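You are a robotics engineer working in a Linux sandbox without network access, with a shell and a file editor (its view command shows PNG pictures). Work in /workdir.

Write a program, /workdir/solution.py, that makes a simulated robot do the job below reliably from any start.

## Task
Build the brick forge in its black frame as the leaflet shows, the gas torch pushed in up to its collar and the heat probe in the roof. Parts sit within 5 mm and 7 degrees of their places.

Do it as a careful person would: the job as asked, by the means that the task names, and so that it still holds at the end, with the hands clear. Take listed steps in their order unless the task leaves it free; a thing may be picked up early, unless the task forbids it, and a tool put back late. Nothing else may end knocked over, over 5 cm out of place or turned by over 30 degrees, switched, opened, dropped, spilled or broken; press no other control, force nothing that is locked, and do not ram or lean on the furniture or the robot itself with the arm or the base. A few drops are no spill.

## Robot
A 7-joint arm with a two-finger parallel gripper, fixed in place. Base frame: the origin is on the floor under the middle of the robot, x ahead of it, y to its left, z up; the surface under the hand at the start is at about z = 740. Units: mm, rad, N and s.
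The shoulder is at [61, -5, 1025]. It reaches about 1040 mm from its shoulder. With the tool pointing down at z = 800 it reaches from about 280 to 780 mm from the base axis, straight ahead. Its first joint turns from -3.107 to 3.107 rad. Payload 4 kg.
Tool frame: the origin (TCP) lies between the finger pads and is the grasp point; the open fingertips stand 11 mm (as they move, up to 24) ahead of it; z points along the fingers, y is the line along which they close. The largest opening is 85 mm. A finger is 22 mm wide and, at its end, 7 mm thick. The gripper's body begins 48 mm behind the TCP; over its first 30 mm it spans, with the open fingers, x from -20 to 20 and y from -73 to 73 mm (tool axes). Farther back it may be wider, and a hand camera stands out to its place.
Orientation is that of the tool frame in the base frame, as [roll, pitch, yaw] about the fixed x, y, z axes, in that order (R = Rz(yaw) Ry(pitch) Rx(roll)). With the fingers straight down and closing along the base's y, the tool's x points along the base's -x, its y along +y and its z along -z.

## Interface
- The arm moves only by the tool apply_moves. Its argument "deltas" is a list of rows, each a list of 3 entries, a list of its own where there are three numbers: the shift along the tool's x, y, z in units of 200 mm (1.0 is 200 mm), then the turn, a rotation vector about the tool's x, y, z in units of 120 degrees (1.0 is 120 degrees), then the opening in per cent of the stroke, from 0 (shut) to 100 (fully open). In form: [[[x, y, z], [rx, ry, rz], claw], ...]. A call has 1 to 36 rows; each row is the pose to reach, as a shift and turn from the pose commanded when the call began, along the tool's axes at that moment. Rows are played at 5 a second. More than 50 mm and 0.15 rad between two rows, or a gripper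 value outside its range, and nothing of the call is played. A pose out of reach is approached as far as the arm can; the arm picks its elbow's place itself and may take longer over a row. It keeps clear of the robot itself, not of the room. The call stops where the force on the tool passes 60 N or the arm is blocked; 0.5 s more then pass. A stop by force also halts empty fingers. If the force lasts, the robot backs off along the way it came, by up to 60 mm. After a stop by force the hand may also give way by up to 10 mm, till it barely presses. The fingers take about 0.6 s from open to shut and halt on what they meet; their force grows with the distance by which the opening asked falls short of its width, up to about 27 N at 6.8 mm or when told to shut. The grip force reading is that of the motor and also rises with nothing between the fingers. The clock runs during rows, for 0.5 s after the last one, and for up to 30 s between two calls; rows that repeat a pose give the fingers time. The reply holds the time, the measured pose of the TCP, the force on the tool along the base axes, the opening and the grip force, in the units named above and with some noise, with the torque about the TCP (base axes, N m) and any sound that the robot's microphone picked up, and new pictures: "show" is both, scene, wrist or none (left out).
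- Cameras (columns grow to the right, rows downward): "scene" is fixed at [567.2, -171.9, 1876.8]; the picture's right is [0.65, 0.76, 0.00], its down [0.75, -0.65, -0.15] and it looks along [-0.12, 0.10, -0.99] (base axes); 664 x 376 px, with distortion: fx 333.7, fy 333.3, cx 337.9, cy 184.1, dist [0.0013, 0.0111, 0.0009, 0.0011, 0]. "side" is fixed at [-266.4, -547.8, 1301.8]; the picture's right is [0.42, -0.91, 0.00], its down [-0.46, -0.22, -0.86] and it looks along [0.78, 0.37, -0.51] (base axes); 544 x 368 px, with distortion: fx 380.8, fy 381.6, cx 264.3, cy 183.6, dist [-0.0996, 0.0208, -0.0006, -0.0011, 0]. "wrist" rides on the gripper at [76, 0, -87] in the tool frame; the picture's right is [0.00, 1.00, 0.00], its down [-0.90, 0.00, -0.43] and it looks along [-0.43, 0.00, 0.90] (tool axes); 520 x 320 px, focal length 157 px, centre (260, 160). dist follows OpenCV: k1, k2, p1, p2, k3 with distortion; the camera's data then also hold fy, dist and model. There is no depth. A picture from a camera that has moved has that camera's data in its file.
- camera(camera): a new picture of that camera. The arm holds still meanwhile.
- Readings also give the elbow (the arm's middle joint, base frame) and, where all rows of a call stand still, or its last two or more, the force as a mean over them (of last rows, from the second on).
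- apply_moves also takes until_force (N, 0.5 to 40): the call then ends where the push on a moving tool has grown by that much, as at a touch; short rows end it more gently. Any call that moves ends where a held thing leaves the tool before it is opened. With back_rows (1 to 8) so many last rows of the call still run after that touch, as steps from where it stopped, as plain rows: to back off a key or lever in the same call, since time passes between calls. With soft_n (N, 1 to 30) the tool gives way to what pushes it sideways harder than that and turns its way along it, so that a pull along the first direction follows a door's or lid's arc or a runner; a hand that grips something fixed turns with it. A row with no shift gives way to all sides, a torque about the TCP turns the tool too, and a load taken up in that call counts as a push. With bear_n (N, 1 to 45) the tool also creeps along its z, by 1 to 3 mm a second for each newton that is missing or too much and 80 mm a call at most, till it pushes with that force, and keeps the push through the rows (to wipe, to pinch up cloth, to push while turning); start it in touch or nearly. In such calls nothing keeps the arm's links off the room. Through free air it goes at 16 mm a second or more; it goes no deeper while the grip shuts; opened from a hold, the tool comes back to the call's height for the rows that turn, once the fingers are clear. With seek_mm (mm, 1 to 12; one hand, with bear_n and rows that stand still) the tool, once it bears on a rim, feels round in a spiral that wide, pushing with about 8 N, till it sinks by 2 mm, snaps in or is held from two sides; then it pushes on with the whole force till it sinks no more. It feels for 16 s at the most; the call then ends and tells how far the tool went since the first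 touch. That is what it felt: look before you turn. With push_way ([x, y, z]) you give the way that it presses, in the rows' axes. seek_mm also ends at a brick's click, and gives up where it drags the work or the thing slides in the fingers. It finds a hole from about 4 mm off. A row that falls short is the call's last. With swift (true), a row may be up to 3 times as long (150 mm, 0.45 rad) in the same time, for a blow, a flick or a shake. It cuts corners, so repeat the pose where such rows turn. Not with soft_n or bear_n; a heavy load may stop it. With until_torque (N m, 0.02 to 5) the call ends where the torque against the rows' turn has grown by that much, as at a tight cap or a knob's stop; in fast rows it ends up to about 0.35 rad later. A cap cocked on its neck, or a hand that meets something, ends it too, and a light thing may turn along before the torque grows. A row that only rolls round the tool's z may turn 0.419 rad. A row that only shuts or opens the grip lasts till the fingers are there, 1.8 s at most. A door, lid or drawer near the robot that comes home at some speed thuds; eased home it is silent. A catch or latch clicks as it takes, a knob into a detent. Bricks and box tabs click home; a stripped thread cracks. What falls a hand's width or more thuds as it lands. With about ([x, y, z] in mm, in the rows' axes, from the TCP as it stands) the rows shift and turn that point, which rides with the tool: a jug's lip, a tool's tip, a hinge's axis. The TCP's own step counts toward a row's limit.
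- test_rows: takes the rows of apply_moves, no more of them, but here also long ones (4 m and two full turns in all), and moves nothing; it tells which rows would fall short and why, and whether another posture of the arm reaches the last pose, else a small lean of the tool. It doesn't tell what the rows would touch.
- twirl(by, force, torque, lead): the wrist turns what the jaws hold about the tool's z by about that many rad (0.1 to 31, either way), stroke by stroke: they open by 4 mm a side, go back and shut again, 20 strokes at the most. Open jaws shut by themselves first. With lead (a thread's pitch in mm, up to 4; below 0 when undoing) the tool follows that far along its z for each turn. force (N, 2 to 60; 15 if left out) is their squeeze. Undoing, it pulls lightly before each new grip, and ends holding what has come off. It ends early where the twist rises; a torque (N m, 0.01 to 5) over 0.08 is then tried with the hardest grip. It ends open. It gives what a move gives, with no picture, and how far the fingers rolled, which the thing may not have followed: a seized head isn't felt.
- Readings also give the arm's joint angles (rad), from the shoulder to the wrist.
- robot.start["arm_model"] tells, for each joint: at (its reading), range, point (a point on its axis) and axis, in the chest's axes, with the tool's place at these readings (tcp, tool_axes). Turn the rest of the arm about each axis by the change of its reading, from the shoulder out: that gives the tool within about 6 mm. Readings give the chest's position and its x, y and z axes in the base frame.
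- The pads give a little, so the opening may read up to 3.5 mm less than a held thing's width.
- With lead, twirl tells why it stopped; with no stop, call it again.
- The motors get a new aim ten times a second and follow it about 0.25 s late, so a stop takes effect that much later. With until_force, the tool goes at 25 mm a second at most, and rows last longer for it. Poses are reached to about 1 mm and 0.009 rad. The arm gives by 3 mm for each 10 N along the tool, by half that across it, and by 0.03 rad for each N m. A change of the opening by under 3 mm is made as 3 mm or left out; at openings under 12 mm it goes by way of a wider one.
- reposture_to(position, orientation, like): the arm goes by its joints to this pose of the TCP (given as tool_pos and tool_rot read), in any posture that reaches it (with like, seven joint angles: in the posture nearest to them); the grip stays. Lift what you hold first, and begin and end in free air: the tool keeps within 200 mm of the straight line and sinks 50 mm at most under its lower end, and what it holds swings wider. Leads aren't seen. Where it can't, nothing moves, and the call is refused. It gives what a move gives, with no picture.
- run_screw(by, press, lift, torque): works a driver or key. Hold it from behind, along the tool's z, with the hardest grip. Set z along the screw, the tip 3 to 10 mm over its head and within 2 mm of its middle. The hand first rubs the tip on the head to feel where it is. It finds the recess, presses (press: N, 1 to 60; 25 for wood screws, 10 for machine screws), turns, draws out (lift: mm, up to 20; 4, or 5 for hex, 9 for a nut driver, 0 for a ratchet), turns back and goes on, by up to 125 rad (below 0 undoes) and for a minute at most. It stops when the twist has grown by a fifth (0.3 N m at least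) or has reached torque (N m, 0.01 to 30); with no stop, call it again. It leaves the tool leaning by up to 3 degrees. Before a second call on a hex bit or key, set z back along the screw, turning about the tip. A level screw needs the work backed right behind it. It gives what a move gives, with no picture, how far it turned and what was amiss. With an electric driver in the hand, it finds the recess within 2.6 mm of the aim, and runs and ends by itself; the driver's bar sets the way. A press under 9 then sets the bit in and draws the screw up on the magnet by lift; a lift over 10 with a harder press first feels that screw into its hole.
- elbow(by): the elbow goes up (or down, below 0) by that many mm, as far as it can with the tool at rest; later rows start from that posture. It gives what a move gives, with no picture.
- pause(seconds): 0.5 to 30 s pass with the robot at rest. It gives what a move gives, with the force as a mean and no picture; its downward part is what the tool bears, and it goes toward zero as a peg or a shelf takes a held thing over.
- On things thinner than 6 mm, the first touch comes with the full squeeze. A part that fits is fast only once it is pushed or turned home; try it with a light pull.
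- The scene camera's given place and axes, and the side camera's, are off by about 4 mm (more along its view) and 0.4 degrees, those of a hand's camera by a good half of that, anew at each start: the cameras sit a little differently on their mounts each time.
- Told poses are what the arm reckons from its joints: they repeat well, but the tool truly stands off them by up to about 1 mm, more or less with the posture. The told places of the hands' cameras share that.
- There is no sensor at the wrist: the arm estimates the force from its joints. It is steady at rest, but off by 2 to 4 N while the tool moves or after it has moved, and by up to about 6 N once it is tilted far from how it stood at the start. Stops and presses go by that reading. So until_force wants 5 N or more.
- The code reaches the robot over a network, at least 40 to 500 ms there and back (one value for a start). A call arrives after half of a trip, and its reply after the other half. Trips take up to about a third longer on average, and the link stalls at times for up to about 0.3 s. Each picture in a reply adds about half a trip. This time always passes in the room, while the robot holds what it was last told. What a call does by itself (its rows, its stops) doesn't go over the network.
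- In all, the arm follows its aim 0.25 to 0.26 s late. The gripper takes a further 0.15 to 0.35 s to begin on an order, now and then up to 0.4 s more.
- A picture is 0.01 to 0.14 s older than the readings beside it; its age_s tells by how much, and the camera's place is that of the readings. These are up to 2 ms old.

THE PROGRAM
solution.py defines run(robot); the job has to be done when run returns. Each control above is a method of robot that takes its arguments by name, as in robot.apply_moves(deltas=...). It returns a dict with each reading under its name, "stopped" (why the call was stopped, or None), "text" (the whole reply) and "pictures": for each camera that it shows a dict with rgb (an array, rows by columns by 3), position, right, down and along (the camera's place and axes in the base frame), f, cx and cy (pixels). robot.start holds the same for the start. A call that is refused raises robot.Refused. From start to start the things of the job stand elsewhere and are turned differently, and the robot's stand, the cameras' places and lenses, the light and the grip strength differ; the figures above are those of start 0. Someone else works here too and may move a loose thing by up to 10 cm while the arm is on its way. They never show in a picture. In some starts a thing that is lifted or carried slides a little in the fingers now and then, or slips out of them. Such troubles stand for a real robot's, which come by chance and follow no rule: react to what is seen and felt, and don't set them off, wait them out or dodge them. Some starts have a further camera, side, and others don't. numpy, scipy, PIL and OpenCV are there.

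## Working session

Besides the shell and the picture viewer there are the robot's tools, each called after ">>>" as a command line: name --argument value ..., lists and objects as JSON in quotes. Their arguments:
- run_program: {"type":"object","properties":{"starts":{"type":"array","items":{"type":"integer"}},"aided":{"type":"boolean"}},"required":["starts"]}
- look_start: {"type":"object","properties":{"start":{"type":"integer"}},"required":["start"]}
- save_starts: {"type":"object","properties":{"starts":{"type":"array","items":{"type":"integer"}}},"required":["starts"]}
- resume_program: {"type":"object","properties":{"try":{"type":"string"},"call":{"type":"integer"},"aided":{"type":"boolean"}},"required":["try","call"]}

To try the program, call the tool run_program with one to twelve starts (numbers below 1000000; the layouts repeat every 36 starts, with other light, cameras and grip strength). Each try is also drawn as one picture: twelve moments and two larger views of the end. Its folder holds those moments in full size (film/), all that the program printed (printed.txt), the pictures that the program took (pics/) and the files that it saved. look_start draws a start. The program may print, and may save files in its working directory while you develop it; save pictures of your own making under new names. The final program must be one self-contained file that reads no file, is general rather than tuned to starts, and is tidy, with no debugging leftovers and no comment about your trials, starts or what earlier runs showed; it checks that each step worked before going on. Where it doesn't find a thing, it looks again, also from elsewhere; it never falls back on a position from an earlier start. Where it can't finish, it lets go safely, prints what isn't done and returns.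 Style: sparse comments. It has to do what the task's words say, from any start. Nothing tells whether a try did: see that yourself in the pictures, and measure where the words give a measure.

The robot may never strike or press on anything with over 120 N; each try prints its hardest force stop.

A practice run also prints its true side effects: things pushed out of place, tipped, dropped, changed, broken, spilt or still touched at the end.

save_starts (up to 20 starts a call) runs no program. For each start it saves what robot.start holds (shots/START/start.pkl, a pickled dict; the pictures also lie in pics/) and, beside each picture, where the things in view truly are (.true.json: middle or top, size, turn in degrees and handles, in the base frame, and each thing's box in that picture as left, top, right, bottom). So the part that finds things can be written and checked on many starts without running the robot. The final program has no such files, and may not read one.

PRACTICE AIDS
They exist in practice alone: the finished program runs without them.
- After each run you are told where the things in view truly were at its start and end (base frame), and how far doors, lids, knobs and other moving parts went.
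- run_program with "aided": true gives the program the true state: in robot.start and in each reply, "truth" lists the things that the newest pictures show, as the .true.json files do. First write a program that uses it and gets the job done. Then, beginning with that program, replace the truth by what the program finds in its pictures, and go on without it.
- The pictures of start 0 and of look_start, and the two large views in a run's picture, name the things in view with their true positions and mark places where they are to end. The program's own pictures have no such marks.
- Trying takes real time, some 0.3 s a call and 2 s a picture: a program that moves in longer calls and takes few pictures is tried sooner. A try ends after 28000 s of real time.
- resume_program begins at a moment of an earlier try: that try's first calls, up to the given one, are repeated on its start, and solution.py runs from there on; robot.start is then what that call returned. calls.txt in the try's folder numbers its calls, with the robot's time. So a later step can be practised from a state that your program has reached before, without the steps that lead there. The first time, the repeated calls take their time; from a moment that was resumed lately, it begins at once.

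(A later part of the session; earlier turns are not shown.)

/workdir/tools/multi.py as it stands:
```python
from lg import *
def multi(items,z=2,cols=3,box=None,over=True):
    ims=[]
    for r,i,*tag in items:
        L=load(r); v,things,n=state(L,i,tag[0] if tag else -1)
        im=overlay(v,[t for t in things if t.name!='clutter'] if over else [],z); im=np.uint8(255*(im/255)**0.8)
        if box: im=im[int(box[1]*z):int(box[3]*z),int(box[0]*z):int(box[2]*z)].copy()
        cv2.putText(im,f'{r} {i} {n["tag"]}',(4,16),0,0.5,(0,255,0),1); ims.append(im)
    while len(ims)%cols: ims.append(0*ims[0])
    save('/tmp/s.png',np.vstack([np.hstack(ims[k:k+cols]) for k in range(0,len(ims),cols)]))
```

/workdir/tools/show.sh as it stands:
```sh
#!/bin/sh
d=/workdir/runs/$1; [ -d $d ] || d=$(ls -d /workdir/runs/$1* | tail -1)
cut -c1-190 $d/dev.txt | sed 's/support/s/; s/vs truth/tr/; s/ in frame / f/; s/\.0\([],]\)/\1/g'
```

```bash
cd /workdir/tools && ./show.sh 020_start30 | head -150
```

```text
  ANYWHERE heat probe ('[672,123,751]', '[-0.11,-0,0.99]', np.float64(0.94), 'tr [0,1.2,1] tilt 82')
  ANYWHERE gas torch ('[441,-260,758]', '[-0.02,0,1]', np.float64(0.88), 'tr [0.2,0.6,-1.4] tilt 2')
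STOCK True 11 ['leafl', 'probe', 'torch', 'clutt'] holes [0.07,0.29] [0.26,1.05] crown [[0.04,0.8],[1.97,2.51]]
FRAME [524.9,160.2,740] -0.0 moved [0.2,-0.7,-0] mount [-1.1,0.2,0.4,2,4.5,-2.6]
STOCK True 11 ['leafl', 'probe', 'torch', 'clutt', 'clutt'] holes [0.06,1.05] [0.26,2.09] crown [[0.06,1.38],[2.76,3.49]]
MOVE hearth slab -> hearth slab cost 0.9 width 55.0 open 81 G [0,0,17] z [-0,-0,-1] real 67
  #8 confirm hearth slab [562,337.7,751] moved [-0.8,0.3,-0] s 0.87 colour 0.95 tr [-1,0.7,-0] tilt 0
  #9 held hearth slab shift [0.2,-0.1,-0.4] turn [0,-7,-1] s 0.85 tr [-1.2,-0.2,-0.1] tilt 0 f[37.9,176.6,110.9]
  #10 held hearth slab shift [-0.1,-0.3,-0.2] turn [0,3,2] s 0.89 tr [-1,-0.2,-0.8] tilt 0 f[-3.9,-0.4,73.2]
  #10 forge [0.38,-0.03,-0.03] 0.9
  #11 held hearth slab shift [0.1,-0,-0.3] turn [0,4,-1] s 0.91 tr [-0.7,0.1,-0.6] tilt 0 f[-0,-0.1,24.4]
  #11 ERROR hearth slab mean [-0,-0.1,-0.6] max [0.1,0.1,1] tr [-0.7,0.1,-0.6] tilt 0
  #12 ERROR hearth slab mean [-0.3,-0,-0.5] max [0.3,0.1,0.9] tr [-0.9,0.1,-0.5] tilt 0
MOVE wall brick -> plain wall cost 0.4 width 32.0 open 58 G [0,0,33] z [-0,-0,-1] real 101
  #13 confirm wall brick [336.8,245.5,778] moved [0.3,-0.5,-0] s 0.93 colour 0.97 tr [-0.2,-0.5,0] tilt 0
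  #14 held wall brick shift [-0,0.2,-0.7] turn [0,-9,-1] s 0.80 tr [0.8,-0.9,-0.9] tilt 0 f[-188.5,85.1,137.1]
  #15 held wall brick shift [-0,-0.4,0.4] turn [-1,2,1] s 0.87 tr [0.9,0.2,0.1] tilt 0 f[-4.4,28,94.1]
  #15 forge [0,-0,-0.02] -0.0
  #16 held wall brick shift [0.1,0.2,1.5] turn [0,8,-0] s 0.86 tr [0.5,-0.3,1.2] tilt 0 f[0.2,45.6,59.2]
  #16 ERROR plain wall mean [0.2,1.1,1.7] max [0.3,1.2,1.9] tr [0.5,-0.3,1.2] tilt 0
  #17 ERROR plain wall mean [-0.3,0.6,0.1] max [0.6,0.8,0.7] tr [-0,-0.8,-0.4] tilt 0
MOVE wall brick -> drilled wall cost 0.4 width 32.0 open 58 G [0,0,33] z [0,-0,-1] real 132
  #18 confirm wall brick [371.3,498,778] moved [0.5,-0.7,-0] s 0.95 colour 0.97 tr [0.3,-0,0] tilt 0
  #19 held wall brick shift [0.4,0.3,0.2] turn [1,-9,0] s 0.91 tr [-0.5,-0.1,-0.2] tilt 0 f[-153.5,338.9,137.9]
  #20 held wall brick shift [-0.3,-0.1,0.6] turn [-0,8,-1] s 0.93 tr [0.4,0.1,1.2] tilt 0 f[-3.9,-29,94.3]
  #20 forge [-0,0.32,0.06] 0.1
  #21 held wall brick shift [-0,0,0.2] turn [0,6,1] s 0.91 tr [-0.5,-0.1,1] tilt 0 f[0.2,-45.5,59]
  #21 ERROR drilled wall mean [0.2,-1,1.5] max [0.4,1.3,1.9] tr [-0.5,-0.1,1] tilt 0
  #22 ERROR drilled wall mean [0.1,-1.5,0.6] max [0.4,1.7,1.1] tr [0.5,0.4,0.1] tilt 0
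MOVE back brick -> back brick cost 0.4 width 32.0 open 58 G [0,0,25] z [-0,0,-1] real 168
  #23 confirm back brick [658.6,263.1,769.7] moved [0,-0.7,0] s 0.87 colour 0.92 tr [0.6,-0.9,-0.3] tilt 0
  #24 held back brick shift [0.7,-0.3,-0.3] turn [0,9,-2] s 0.78 tr [-0.1,0,-0.3] tilt 0 f[132.6,102.5,129.7]
  #25 held back brick shift [-0,0.2,0.3] turn [0,-10,0] s 0.91 tr [-0.3,0.3,-0.8] tilt 0 f[54.4,-0.2,134.2]
  #25 forge [0.1,-0.1,0.04] 0.1
  #26 held back brick shift [-0.2,0.1,-0.7] turn [0,15,-0] s 0.83 tr [0.4,0.3,-1.1] tilt 0 f[61,0.9,64.9]
  #26 ERROR back brick mean [1,0.9,-0.9] max [1,1.3,1.3] tr [0.4,0.3,-1.1] tilt 0
  #27 ERROR back brick mean [0.9,-0,0.1] max [0.9,0.1,0.2] tr [0.3,-0.6,-0.1] tilt 0
MOVE roof brick -> back roof brick cost 0.6 width 48.0 open 74 G [0,-1,17] z [-0.01,0.12,-0.99] real 195
  #28 confirm roof brick [364,-62,756] moved [-0.2,0.1,-0] s 0.94 colour 0.97 tr [0,0,0] tilt 0
  #29 held roof brick shift [-0.1,-0,1.7] turn [-0,-16,1] s 0.62 tr [-7.8,63.4,1.7] tilt 0 f[-161.5,-221.8,117.7]
  #30 held roof brick shift [-1.7,0.2,-4.1] turn [0,38,-1] s 0.64 tr [-0.9,66,-3.5] tilt 1 f[47.7,1.6,133.5]
  #30 forge [0.03,0.19,-0.02] -0.3
  #31 held roof brick shift [0.4,0,0.2] turn [0,-17,-1] s 0.62 tr [0.2,63.3,-14.8] tilt 13 f[52.7,0.7,112.2]
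  #31 ERROR back roof brick mean [0.7,0.7,0.7] max [1.2,1,1.4] tr [0.2,63.3,-14.8] tilt 13
  #32 ERROR back roof brick mean [-0.1,-0.7,0.1] max [0.4,0.8,0.1] tr [-2.6,88.9,51.6] tilt 90
MOVE roof brick -> front roof brick cost 0.5 width 48.0 open 74 G [0,1,9] z [0.1,0.07,-0.99] real 230
  #33 confirm roof brick [598.8,486.6,756] moved [-0.4,-1.3,-0] s 0.94 colour 0.96 tr [-1.2,-0.4,-0] tilt 0
  #34 held roof brick shift [-1.2,-0.3,0.3] turn [-0,5,-3] s 0.84 tr [0.1,0.2,0.2] tilt 0 f[74.9,326.6,116.2]
  #35 held roof brick shift [-0.4,0.2,-0.7] turn [1,14,-3] s 0.77 tr [-0.3,-0.7,-0.7] tilt 0 f[-47.8,-0.2,137.3]
  #35 forge [-0.1,-0.48,0] -0.3
  #36 held roof brick shift [0.2,0.1,0.2] turn [0,-4,-1] s 0.83 tr [0.6,-0.6,0.1] tilt 0 f[-52.8,0.3,112.1]
  #36 ERROR front roof brick mean [-0.8,0.3,0.6] max [0.8,0.4,1] tr [0.6,-0.6,0.1] tilt 0
  #37 ERROR front roof brick mean [-1,-0.1,0.3] max [1.2,0.3,0.9] tr [0.3,-1.1,-0.2] tilt 0
MOVE drilled roof brick -> drilled roof brick cost 0.9 width 52.0 open 78 G [0,0,33] z [-0,0,-1] real 263
  #38 confirm drilled roof brick [649.7,-91,766] moved [-0.3,-0.1,-0] s 0.94 colour 0.90 tr [-0.3,-0,0] tilt 0
  #39 held drilled roof brick shift [-0,0.2,0.2] turn [-1,-1,-1] s 0.94 tr [-0.2,0,-0] tilt 0 f[124.4,-251.1,126]
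  #40 held drilled roof brick shift [0.1,0.1,-0.1] turn [-0,3,-2] s 0.85 tr [0.3,-0.7,0.2] tilt 0 f[-0,0.3,163.2]
  #40 forge [0.08,0.2,-0] -0.7
  #41 held drilled roof brick shift [-0,-0,0.3] turn [-0,-1,1] s 0.93 tr [0.8,-0.1,0.4] tilt 0 f[0.4,0.7,122.4]
  #41 ERROR drilled roof brick mean [0.4,0.7,0.9] max [0.4,0.7,1] tr [0.8,-0.1,0.4] tilt 0
  #42 ERROR drilled roof brick mean [0.1,0.7,0.5] max [0.2,0.8,0.9] tr [0.5,-0.1,0] tilt 0
MOVE gas torch -> gas torch cost 0.1 width 21 open 47 G [29,0,11] z [0.1,0.04,-0.99] real 294
  #43 confirm gas torch [441.1,-261.1,758.7] moved [-0.1,-0.7,1.1] s 0.77 colour 0.88 tr [0.1,-0.1,-0.3] tilt 2
  #44 held gas torch shift [0.6,0.7,-0.1] turn [1,-13,2] s 0.82 tr [0.5,0.2,0.4] tilt 2 f[-83.9,-421.1,119.4]
  #45 held gas torch shift [-0.9,-0.2,-0] turn [-0,-2,-1] s 0.81 tr [0.7,0.5,0.8] tilt 1 f[-0.6,-160.8,81.7]
  #45 forge [-0.08,-0.13,-0.01] 0.4
   t276 play 4 jaws 0/20.9 [9] off [-0.1,-9.5,0.1] [4,-0,1] F [-1,-1,-3] stopped in row 4: the force on the tool changed by as much a 
  #46 held gas torch shift [0.4,-0.1,0.7] turn [-0,1,0] s 0.79 tr [0.2,0.1,1.3] tilt 1 f[-0.2,-130,59.3]
  #46 ERROR gas torch mean [-0.3,-8,1.3] max [0.4,8,1.4] tr [0.2,0.1,1.3] tilt 1
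  #47 held gas torch shift [0.2,0,-0.7] turn [0,-4,0] s 0.83 tr [0.2,0.3,0.2] tilt 1 f[-0.2,-159.8,82.2]
  #47 forge [-0.11,-0.08,-0] -0.1
   t285 play 4 jaws 0/20.9 [9] off [-0,-8.8,1.1] [-4,10,4] F [1,0,1] stopped in row 4: the force on the tool changed by as much a 
  #48 held gas torch shift [-0,0,0.5] turn [-0,1,-1] s 0.76 tr [0.2,0.3,0.9] tilt 0 f[-0,-129.8,58.9]
  #48 ERROR gas torch mean [-0.1,-7.8,0.9] max [0.5,7.8,1.7] tr [0.2,0.3,0.9] tilt 0
  #49 held gas torch shift [-0.1,-0.1,-0.4] turn [0,-4,1] s 0.85 tr [0.7,-0.1,-0.2] tilt 1 f[0.5,-161.1,78.8]
  #49 forge [0,-0.04,-0.01] 1.2
   t293 play 4 jaws 0/20.9 [9] off [-0.7,-8.3,-1.3] [3,-3,-2] F [-1,-2,-3] stopped in row 4: the force on the tool changed by as much a 
  #50 held gas torch shift [0.4,-0.1,0.5] turn [-0,-0,-0] s 0.80 tr [0.8,0.2,1] tilt 1 f[-0.6,-128.8,59]
  #50 ERROR gas torch mean [-0.7,-6.8,1] max [0.8,6.8,1.2] tr [0.8,0.2,1] tilt 1
  #51 held gas torch shift [-0,0.2,-0.6] turn [0,-12,-0] s 0.89 tr [0.4,-0.4,0.2] tilt 0 f[0.9,-159.4,84.2]
  #51 forge [0.04,0.07,0.02] 0.1
   t300 play 5 jaws 0/20.9 [9] off [0.9,-7.6,0] [2,-3,0] F [-0,-3,-4] stopped in row 5: the force on the tool changed by as much a 
  #52 held gas torch shift [0.1,-0.1,0.5] turn [-0,-1,-1] s 0.78 tr [0.9,0.7,1] tilt 1 f[-0.5,-128.4,59]
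  #52 ERROR gas torch mean [-0.6,-6.3,1] max [0.7,6.3,1.2] tr [0.9,0.7,1] tilt 1
  #53 held gas torch shift [-0.4,0.3,-0.1] turn [0,-0,2] s 0.84 tr [0.5,-0,1.1] tilt 1 f[-1,-160.1,82.1]
  #53 forge [-0,-0.05,-0] 1.1
   t308 play 4 jaws 0/20.9 [9] off [-1.1,-8,0.5] [-0,-4,4] F [-2,-4,-2] stopped in row 4: the force on the tool changed by as much a 
  #54 held gas torch shift [0.6,-0.3,-0.1] turn [-0,-5,-1] s 0.80 tr [0.5,0.7,1.1] tilt 1 f[-0,-128.3,59.1]
  #54 ERROR gas torch mean [-0.2,-6.3,1.1] max [0.6,6.3,1.2] tr [0.5,0.7,1.1] tilt 1
  #55 held gas torch shift [-0.3,-0.2,-0.3] turn [-0,-1,-1] s 0.85 tr [0.2,-0.3,0.8] tilt 1 f[2.5,-159.4,81.8]
  #55 forge [-0.05,-0.07,-0.01] 0.2
   t315 play 4 jaws 0/20.9 [9] off [0.4,-35.3,2.3] [-5,4,-8] F [-1,-1,0] stopped in row 3: the force on the tool changed by as much a 
  #56 held gas torch shift [0.1,-0.1,0.5] turn [0,-2,1] s 0.83 tr [0.2,-0.2,0.7] tilt 1 f[0.6,-156.1,58.7]
  #56 ERROR gas torch mean [0.5,-34.1,0.7] max [1.3,34.1,1.3] tr [0.2,-0.2,0.7] tilt 1
  #57 held gas torch shift [-0.2,0,-0.5] turn [-0,3,-0] s 0.83 tr [0.5,0.4,0.6] tilt 1 f[0.9,-160.5,76.6]
  #57 forge [-0.07,0.09,0.02] -0.9
   t321 play 4 jaws 0/20.9 [9] off [0.2,-7.4,-2.5] [-0,-4,7] F [-2,-4,-3] stopped in row 4: the force on the tool changed by as much a 
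  #58 held gas torch shift [0.1,0.1,1] turn [0,5,0] s 0.81 tr [0.6,-0.2,1.5] tilt 1 f[0.2,-128.2,59.5]
  #58 ERROR gas torch mean [0.1,-6.2,1.5] max [0.7,6.2,2.3] tr [0.6,-0.2,1.5] tilt 1
  #59 held gas torch shift [0.2,-0.3,-0.8] turn [0,-5,1] s 0.89 tr [0.2,0.5,0.5] tilt 1 f[-81.7,-468.5,119.5]
MOVE gas torch -> gas torch cost 0.1 width 21 open 47 G [29,0,11] z [-0.07,0.06,-1] real 421
  #60 confirm gas torch [445.6,-308.2,758.7] moved [3.3,-0.7,-0] s 0.85 colour 0.78 tr [0.6,-0.2,-0.3] tilt 2
  #61 held gas torch shift [0.5,0.1,-0.2] turn [-0,-11,-3] s 0.84 tr [-0.4,0.3,0.4] tilt 2 f[-80.3,-466.6,120.4]
  #62 held gas torch shift [-0.1,0.2,0.4] turn [0,-3,2] s 0.86 tr [0.1,0.2,0.8] tilt 1 f[0.7,-159.8,82.8]
  #62 forge [0,-0.02,0.01] 0.2
   t358 play 4 jaws 0/20.9 [9] off [0.1,-5.5,0.8] [3,-3,-2] F [-0,-3,-3] stopped in row 4: the force on the tool changed by as much a 
  #63 held gas torch shift [0.1,-0,0.3] turn [-0,1,-1] s 0.84 tr [0.6,-0.2,1.5] tilt 1 f[0.2,-126.2,59.5]
  #63 ERROR gas torch mean [0.1,-4.2,1.5] max [0.2,4.2,1.8] tr [0.6,-0.2,1.5] tilt 1
  #64 held gas torch shift [-0.2,-0,-0.1] turn [0,-2,0] s 0.83 tr [0.3,0.1,0.8] tilt 1 f[0.8,-159.9,81.8]
  #64 forge [-0.04,0.08,0.01] -0.2
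   t366 play 4 jaws 0/20.9 [9] off [0.4,-6.9,1.2] [-6,9,-4] F [-0,1,0] stopped in row 4: the force on the tool changed by as much a 
  #65 held gas torch shift [0,0.1,0.2] turn [0,-1,1] s 0.81 tr [0,0.3,0.8] tilt 1 f[0.7,-127.8,58.7]
  #65 ERROR gas torch mean [0.6,-5.8,0.7] max [1.1,5.8,1.6] tr [0,0.3,0.8] tilt 1
  #66 held gas torch shift [-0.2,-0,-0.8] turn [-0,-8,-1] s 0.82 tr [0.6,-0.4,0.3] tilt 1 f[0.2,-161.5,78.2]
  #66 forge [0.03,0.02,0.01] 0.6
   t374 play 5 jaws 0/20.9 [9] off [0.2,-5.5,-1.3] [6,-2,5] F [1,-2,-2] stopped in row 5: the force on the tool changed by as much a 
  #67 held gas torch shift [0.3,-0,0.6] turn [-0,3,-1] s 0.86 tr [0.6,0.1,1.2] tilt 1 f[0.1,-126.1,59.1]
  #67 ERROR gas torch mean [0,-4,1.1] max [0.6,4,1.6] tr [0.6,0.1,1.2] tilt 1
  #68 held gas torch shift [0.1,-0,-0.2] turn [0,-6,1] s 0.84 tr [0.6,0.1,0.4] tilt 1 f[0,-160.1,82.4]
  #68 forge [-0.08,0.02,-0] -0.1
   t382 play 4 jaws 0/20.9 [9] off [0.5,-5.3,0.1] [2,0,2] F [2,-0,0] stopped in row 4: the force on the tool changed by as much a 
  #69 held gas torch shift [-0.1,-0,0.3] turn [0,-1,1] s 0.79 tr [0.6,-0.1,1] tilt 1 f[-0.8,-126.2,58.9]
  #69 ERROR gas torch mean [-0.9,-4.2,0.9] max [1,4.2,1] tr [0.6,-0.1,1] tilt 1
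  #70 held gas torch shift [0,0.2,-0.1] turn [0,-4,0] s 0.81 tr [1.1,0.3,0.9] tilt 1 f[-1.4,-160.9,80.9]
  #70 forge [-0.11,-0.14,-0.01] 0.0
   t390 play 5 jaws 0/20.9 [9] off [-0.4,-5.9,0.3] [-2,4,1] F [-1,-3,0] stopped in row 5: the force on the tool changed by as much a 
  #71 held gas torch shift [0.3,-0.3,0.3] turn [-0,0,-1] s 0.80 tr [1,0.5,1.3] tilt 1 f[0.8,-126.5,59.2]
  #71 ERROR gas torch mean [0.6,-4.5,1.2] max [0.8,4.5,1.6] tr [1,0.5,1.3] tilt 1
  #72 held gas torch shift [0.2,0.1,-0.3] turn [0,-6,2] s 0.80 tr [-0,0.3,1.2] tilt 1 f[1.6,-159.7,80.2]
  #72 forge [0.09,0.12,0.01] 0.6
   t396 play 5 jaws 0/20.9 [9] off [0.2,-36.2,2.7] [-0,-1,-4] F [-0,0,-2] stopped in row 3: the force on the tool changed by as much a 
  #73 held gas torch shift [-0.3,0,0.1] turn [-0,-2,-0] s 0.81 tr [0.8,-0.3,0.5] tilt 1 f[0.3,-157.5,58.5]
  #73 ERROR gas torch mean [0.2,-35.4,0.5] max [0.5,35.4,0.6] tr [0.8,-0.3,0.5] tilt 1
  #74 held gas torch shift [0,0,-0.1] turn [-0,0,-2] s 0.82 tr [0.9,0,0.4] tilt 1 f[0.4,-160.1,79.4]
  #74 forge [0.03,-0.03,0] 0.1
   t403 play 5 jaws 0/20.9 [9] off [-0.7,-4.7,-2.2] [6,12,5] F [-1,-2,-7] stopped in row 5: the force on the tool changed by as much a 
  #75 held gas torch shift [-0.3,0.2,0.4] turn [0,11,2] s 0.77 tr [0,0.2,1.5] tilt 1 f[-0.4,-125.9,59.5]
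  #75 ERROR gas torch mean [-0.5,-3.8,1.5] max [0.8,3.8,1.6] tr [0,0.2,1.5] tilt 1
  #76 held gas torch shift [0.6,-0.7,-1.2] turn [-0,-35,-0] s 0.82 tr [0.3,-0,0.5] tilt 3 f[-81.2,-468.9,117.5]
   t415 play 1 jaws 0/20.9 [6] off [3.1,0.2,1] [5,-5,-9] F [1,-1,-3] stopped in row 1: the force on the tool changed by as much a 
MOVE gas torch -> gas torch cost 0.1 width 21 open 47 G [29,0,11] z [-0.07,0.06,-1] real 539
  #77 confirm gas torch [446,-307.1,758.7] moved [3.6,0.4,-0] s 0.79 colour 0.84 tr [-0,-0.1,-0.3] tilt 2
  #78 held gas torch shift [0.5,-0.1,-0.4] turn [0,-19,2] s 0.81 tr [0.1,-0.4,0.5] tilt 2 f[-79.4,-467.3,119.5]
  #79 held gas torch shift [0.2,0.3,0.3] turn [-0,-8,-1] s 0.87 tr [0.4,0.1,0.4] tilt 1 f[0.9,-161,83.3]
  #79 forge [-0.02,0.05,0.01] 0.1
   t440 play 5 jaws 0/20.9 [9] off [-0.2,-8,0.4] [-2,-2,9] F [0,-2,-5] stopped in row 5: the force on the tool changed by as much a 
  #80 held gas torch shift [0.2,0.1,0.8] turn [0,-1,0] s 0.81 tr [0.1,0.4,0.7] tilt 1 f[-0.3,-128.7,59.7]
  #80 ERROR gas torch mean [-0.4,-6.7,1.7] max [1.1,6.7,1.8] tr [0.1,0.4,0.7] tilt 1
  #81 held gas torch shift [-0.1,0.1,-0.4] turn [-0,-3,-0] s 0.85 tr [0,0.3,0.7] tilt 1 f[1.5,-159.9,83.6]
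  #81 forge [-0.04,0.09,0.02] -0.4
```

View /workdir/runs/020_start30/film.png

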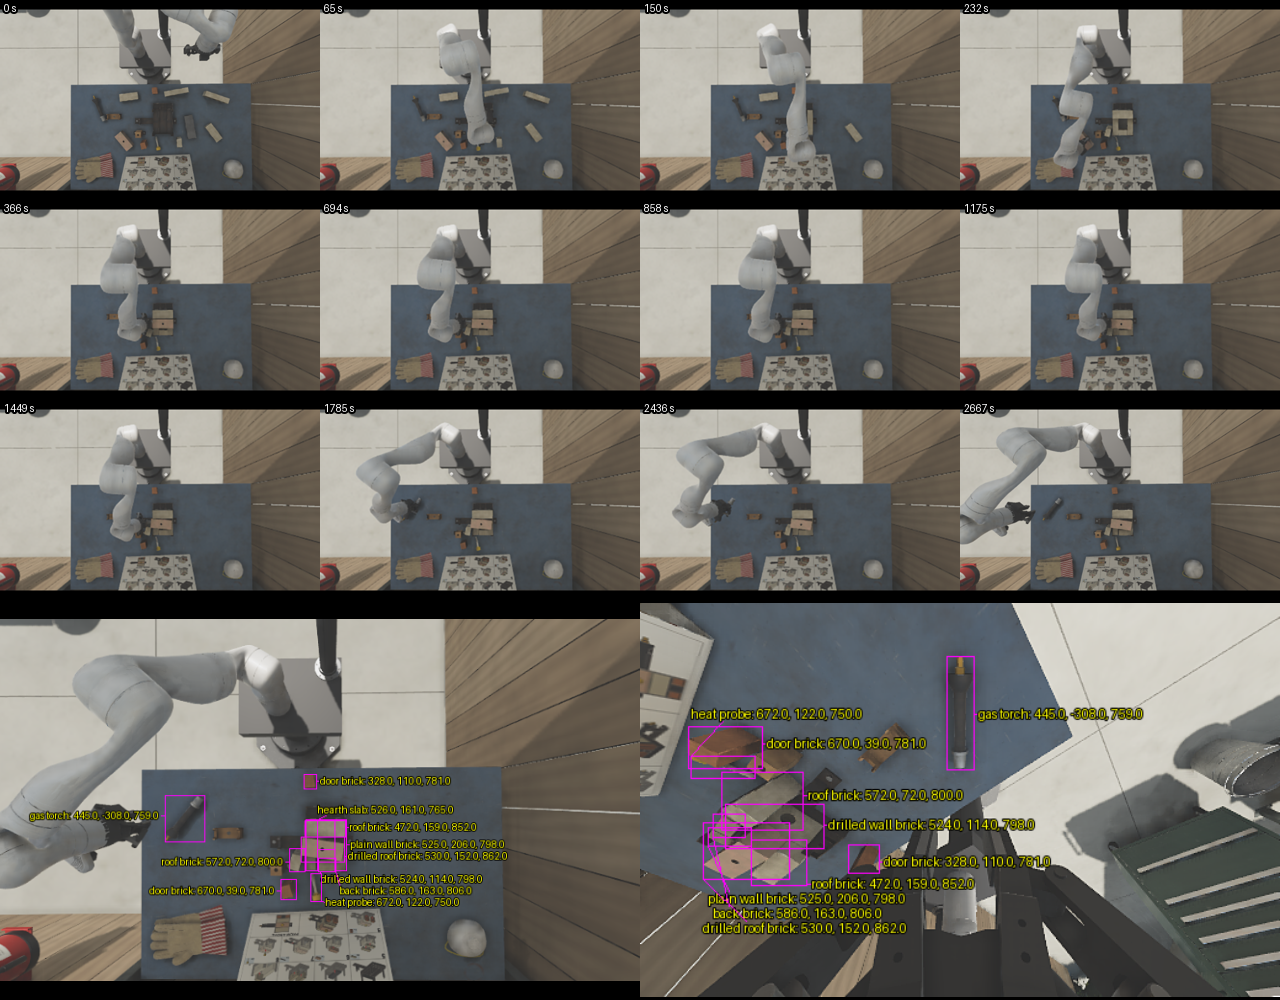

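```bash
cd /workdir/tools && ./show.sh 020_start16 | grep -A22 "MOVE drilled roof"
```

```text
MOVE drilled roof brick -> drilled roof brick cost 0.9 width 52.0 open 78 G [0,-2,33] z [-0.11,-0.04,-0.99] real 291
  #38 confirm drilled roof brick [385.4,-18.5,766] moved [-0.2,-0.2,-0] s 0.95 colour 0.91 tr [0.4,0.5,0] tilt 0
  #39 held drilled roof brick shift [-0.3,0.6,0.2] turn [-1,-9,2] s 0.96 tr [0.6,0.8,-0.1] tilt 0 f[-89.7,-178.2,126]
  #40 held drilled roof brick shift [0.8,-0.1,0.9] turn [-0,4,1] s 0.85 tr [0.2,0.1,0.9] tilt 1 f[-0.2,1.2,165]
  #40 forge [0.39,0.05,0.02] 1.0
  #41 held drilled roof brick shift [0.1,-0,-0.4] turn [-0,1,-1] s 0.95 tr [0.5,0.8,0.8] tilt 0 f[-0.3,0.8,122.8]
  #41 ERROR drilled roof brick mean [-0.3,0.8,1.3] max [0.4,0.9,1.4] tr [0.5,0.8,0.8] tilt 0
  #42 ERROR drilled roof brick mean [-0.5,0.9,0.4] max [0.7,1,0.6] tr [0.3,0.9,-0.1] tilt 0
MOVE gas torch -> aside cost 0.4 width 21 open 47 G [10,0,11] z [0,0.04,-1] real 336
  #43 confirm gas torch [445.5,-163.7,776] moved [-0.5,-0.3,0.4] s 0.90 colour 0.91 tr [0.5,1.3,-0] tilt 0
  #44 held gas torch shift [-0.4,0.7,0.1] turn [0,-4,0] s 0.86 tr [0.5,1.1,0.8] tilt 0 f[-30.4,-324.8,121.8]
  #45 held gas torch shift [-0,-0.9,0.2] turn [-0,-4,-2] s 0.84 tr [1.2,0,0.7] tilt 2 f[-62.8,-489.9,120.7]
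MOVE gas torch -> gas torch cost 0.1 width 21 open 47 G [29,0,11] z [0.09,0,-1] real 373
  #46 confirm gas torch [414,-329.2,758.7] moved [0,0.8,-0] s 0.87 colour 0.90 tr [1,0.8,-0.3] tilt 2
  #47 held gas torch shift [0.1,-0.2,-0.3] turn [0,-6,2] s 0.85 tr [0.8,0.6,-0.4] tilt 2 f[-62.2,-489.3,119.6]
  #48 held gas torch shift [0.1,0.1,0.4] turn [1,-11,3] s 0.80 tr [0.4,1.6,0.1] tilt 1 f[0.6,-159.4,83.1]
  #48 forge [-0.28,0.16,0.01] -0.3
  #49 held gas torch shift [0,0.2,-0.3] turn [0,4,3] s 0.84 tr [0.7,1.5,0.7] tilt 1 f[0.1,-121.6,58.7]
  #49 ERROR gas torch mean [-0.3,0.2,0.7] max [0.7,0.2,0.8] tr [0.7,1.5,0.7] tilt 1
  #50 ERROR gas torch mean [-0.1,0.4,0.1] max [0.3,0.4,0.7] tr [-0.1,0.6,0.1] tilt 1
MOVE heat probe -> heat probe cost 4.0 width 28 open 54 G [-47,-0,16] z [0.04,0.69,-0.72] real 420
  #51 confirm heat probe [301,97.1,758.2] moved [-3.8,3.2,-0.1] s 0.62 colour 0.68 tr [-1,4.1,8.2] tilt 82
  #52 held heat probe shift [2,0.1,-0.5] turn [0,-82,0] s 0.76 tr [-0.7,5.6,4.4] tilt 82 f[-175.3,-63.5,116.4]
```

```bash
cd /workdir/tools && python3 -c "
from multi import *
multi([('020_start30',28),('020_start30',29),('020_start30',30),('020_start30',31),('020_start30',32),('020_start30',40)],1.3,2)
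"; grep -n "" /workdir/runs/020_start30/calls.txt | sed -n 135,160p | cut -c1-200
```

```text
135:135 242.2 s camera
136:136 243.8 s apply_moves
137:137 245.1 s apply_moves
138:138 245.2 s camera
139:139 249.7 s apply_moves
140:140 251.6 s apply_moves
141:141 251.7 s camera
142:142 256.0 s apply_moves
143:143 256.8 s elbow
144:144 261.2 s apply_moves
145:145 263.0 s apply_moves
146:146 265.2 s apply_moves
147:147 265.2 s camera
148:148 268.4 s apply_moves
149:149 270.2 s apply_moves
150:150 272.5 s apply_moves
151:151 272.6 s camera
152:152 276.4 s apply_moves
153:153 276.5 s camera
154:154 279.7 s apply_moves
155:155 281.2 s apply_moves
156:156 281.2 s camera
157:157 285.0 s apply_moves
158:158 285.0 s camera
159:159 288.0 s apply_moves
160:160 288.8 s apply_moves
```

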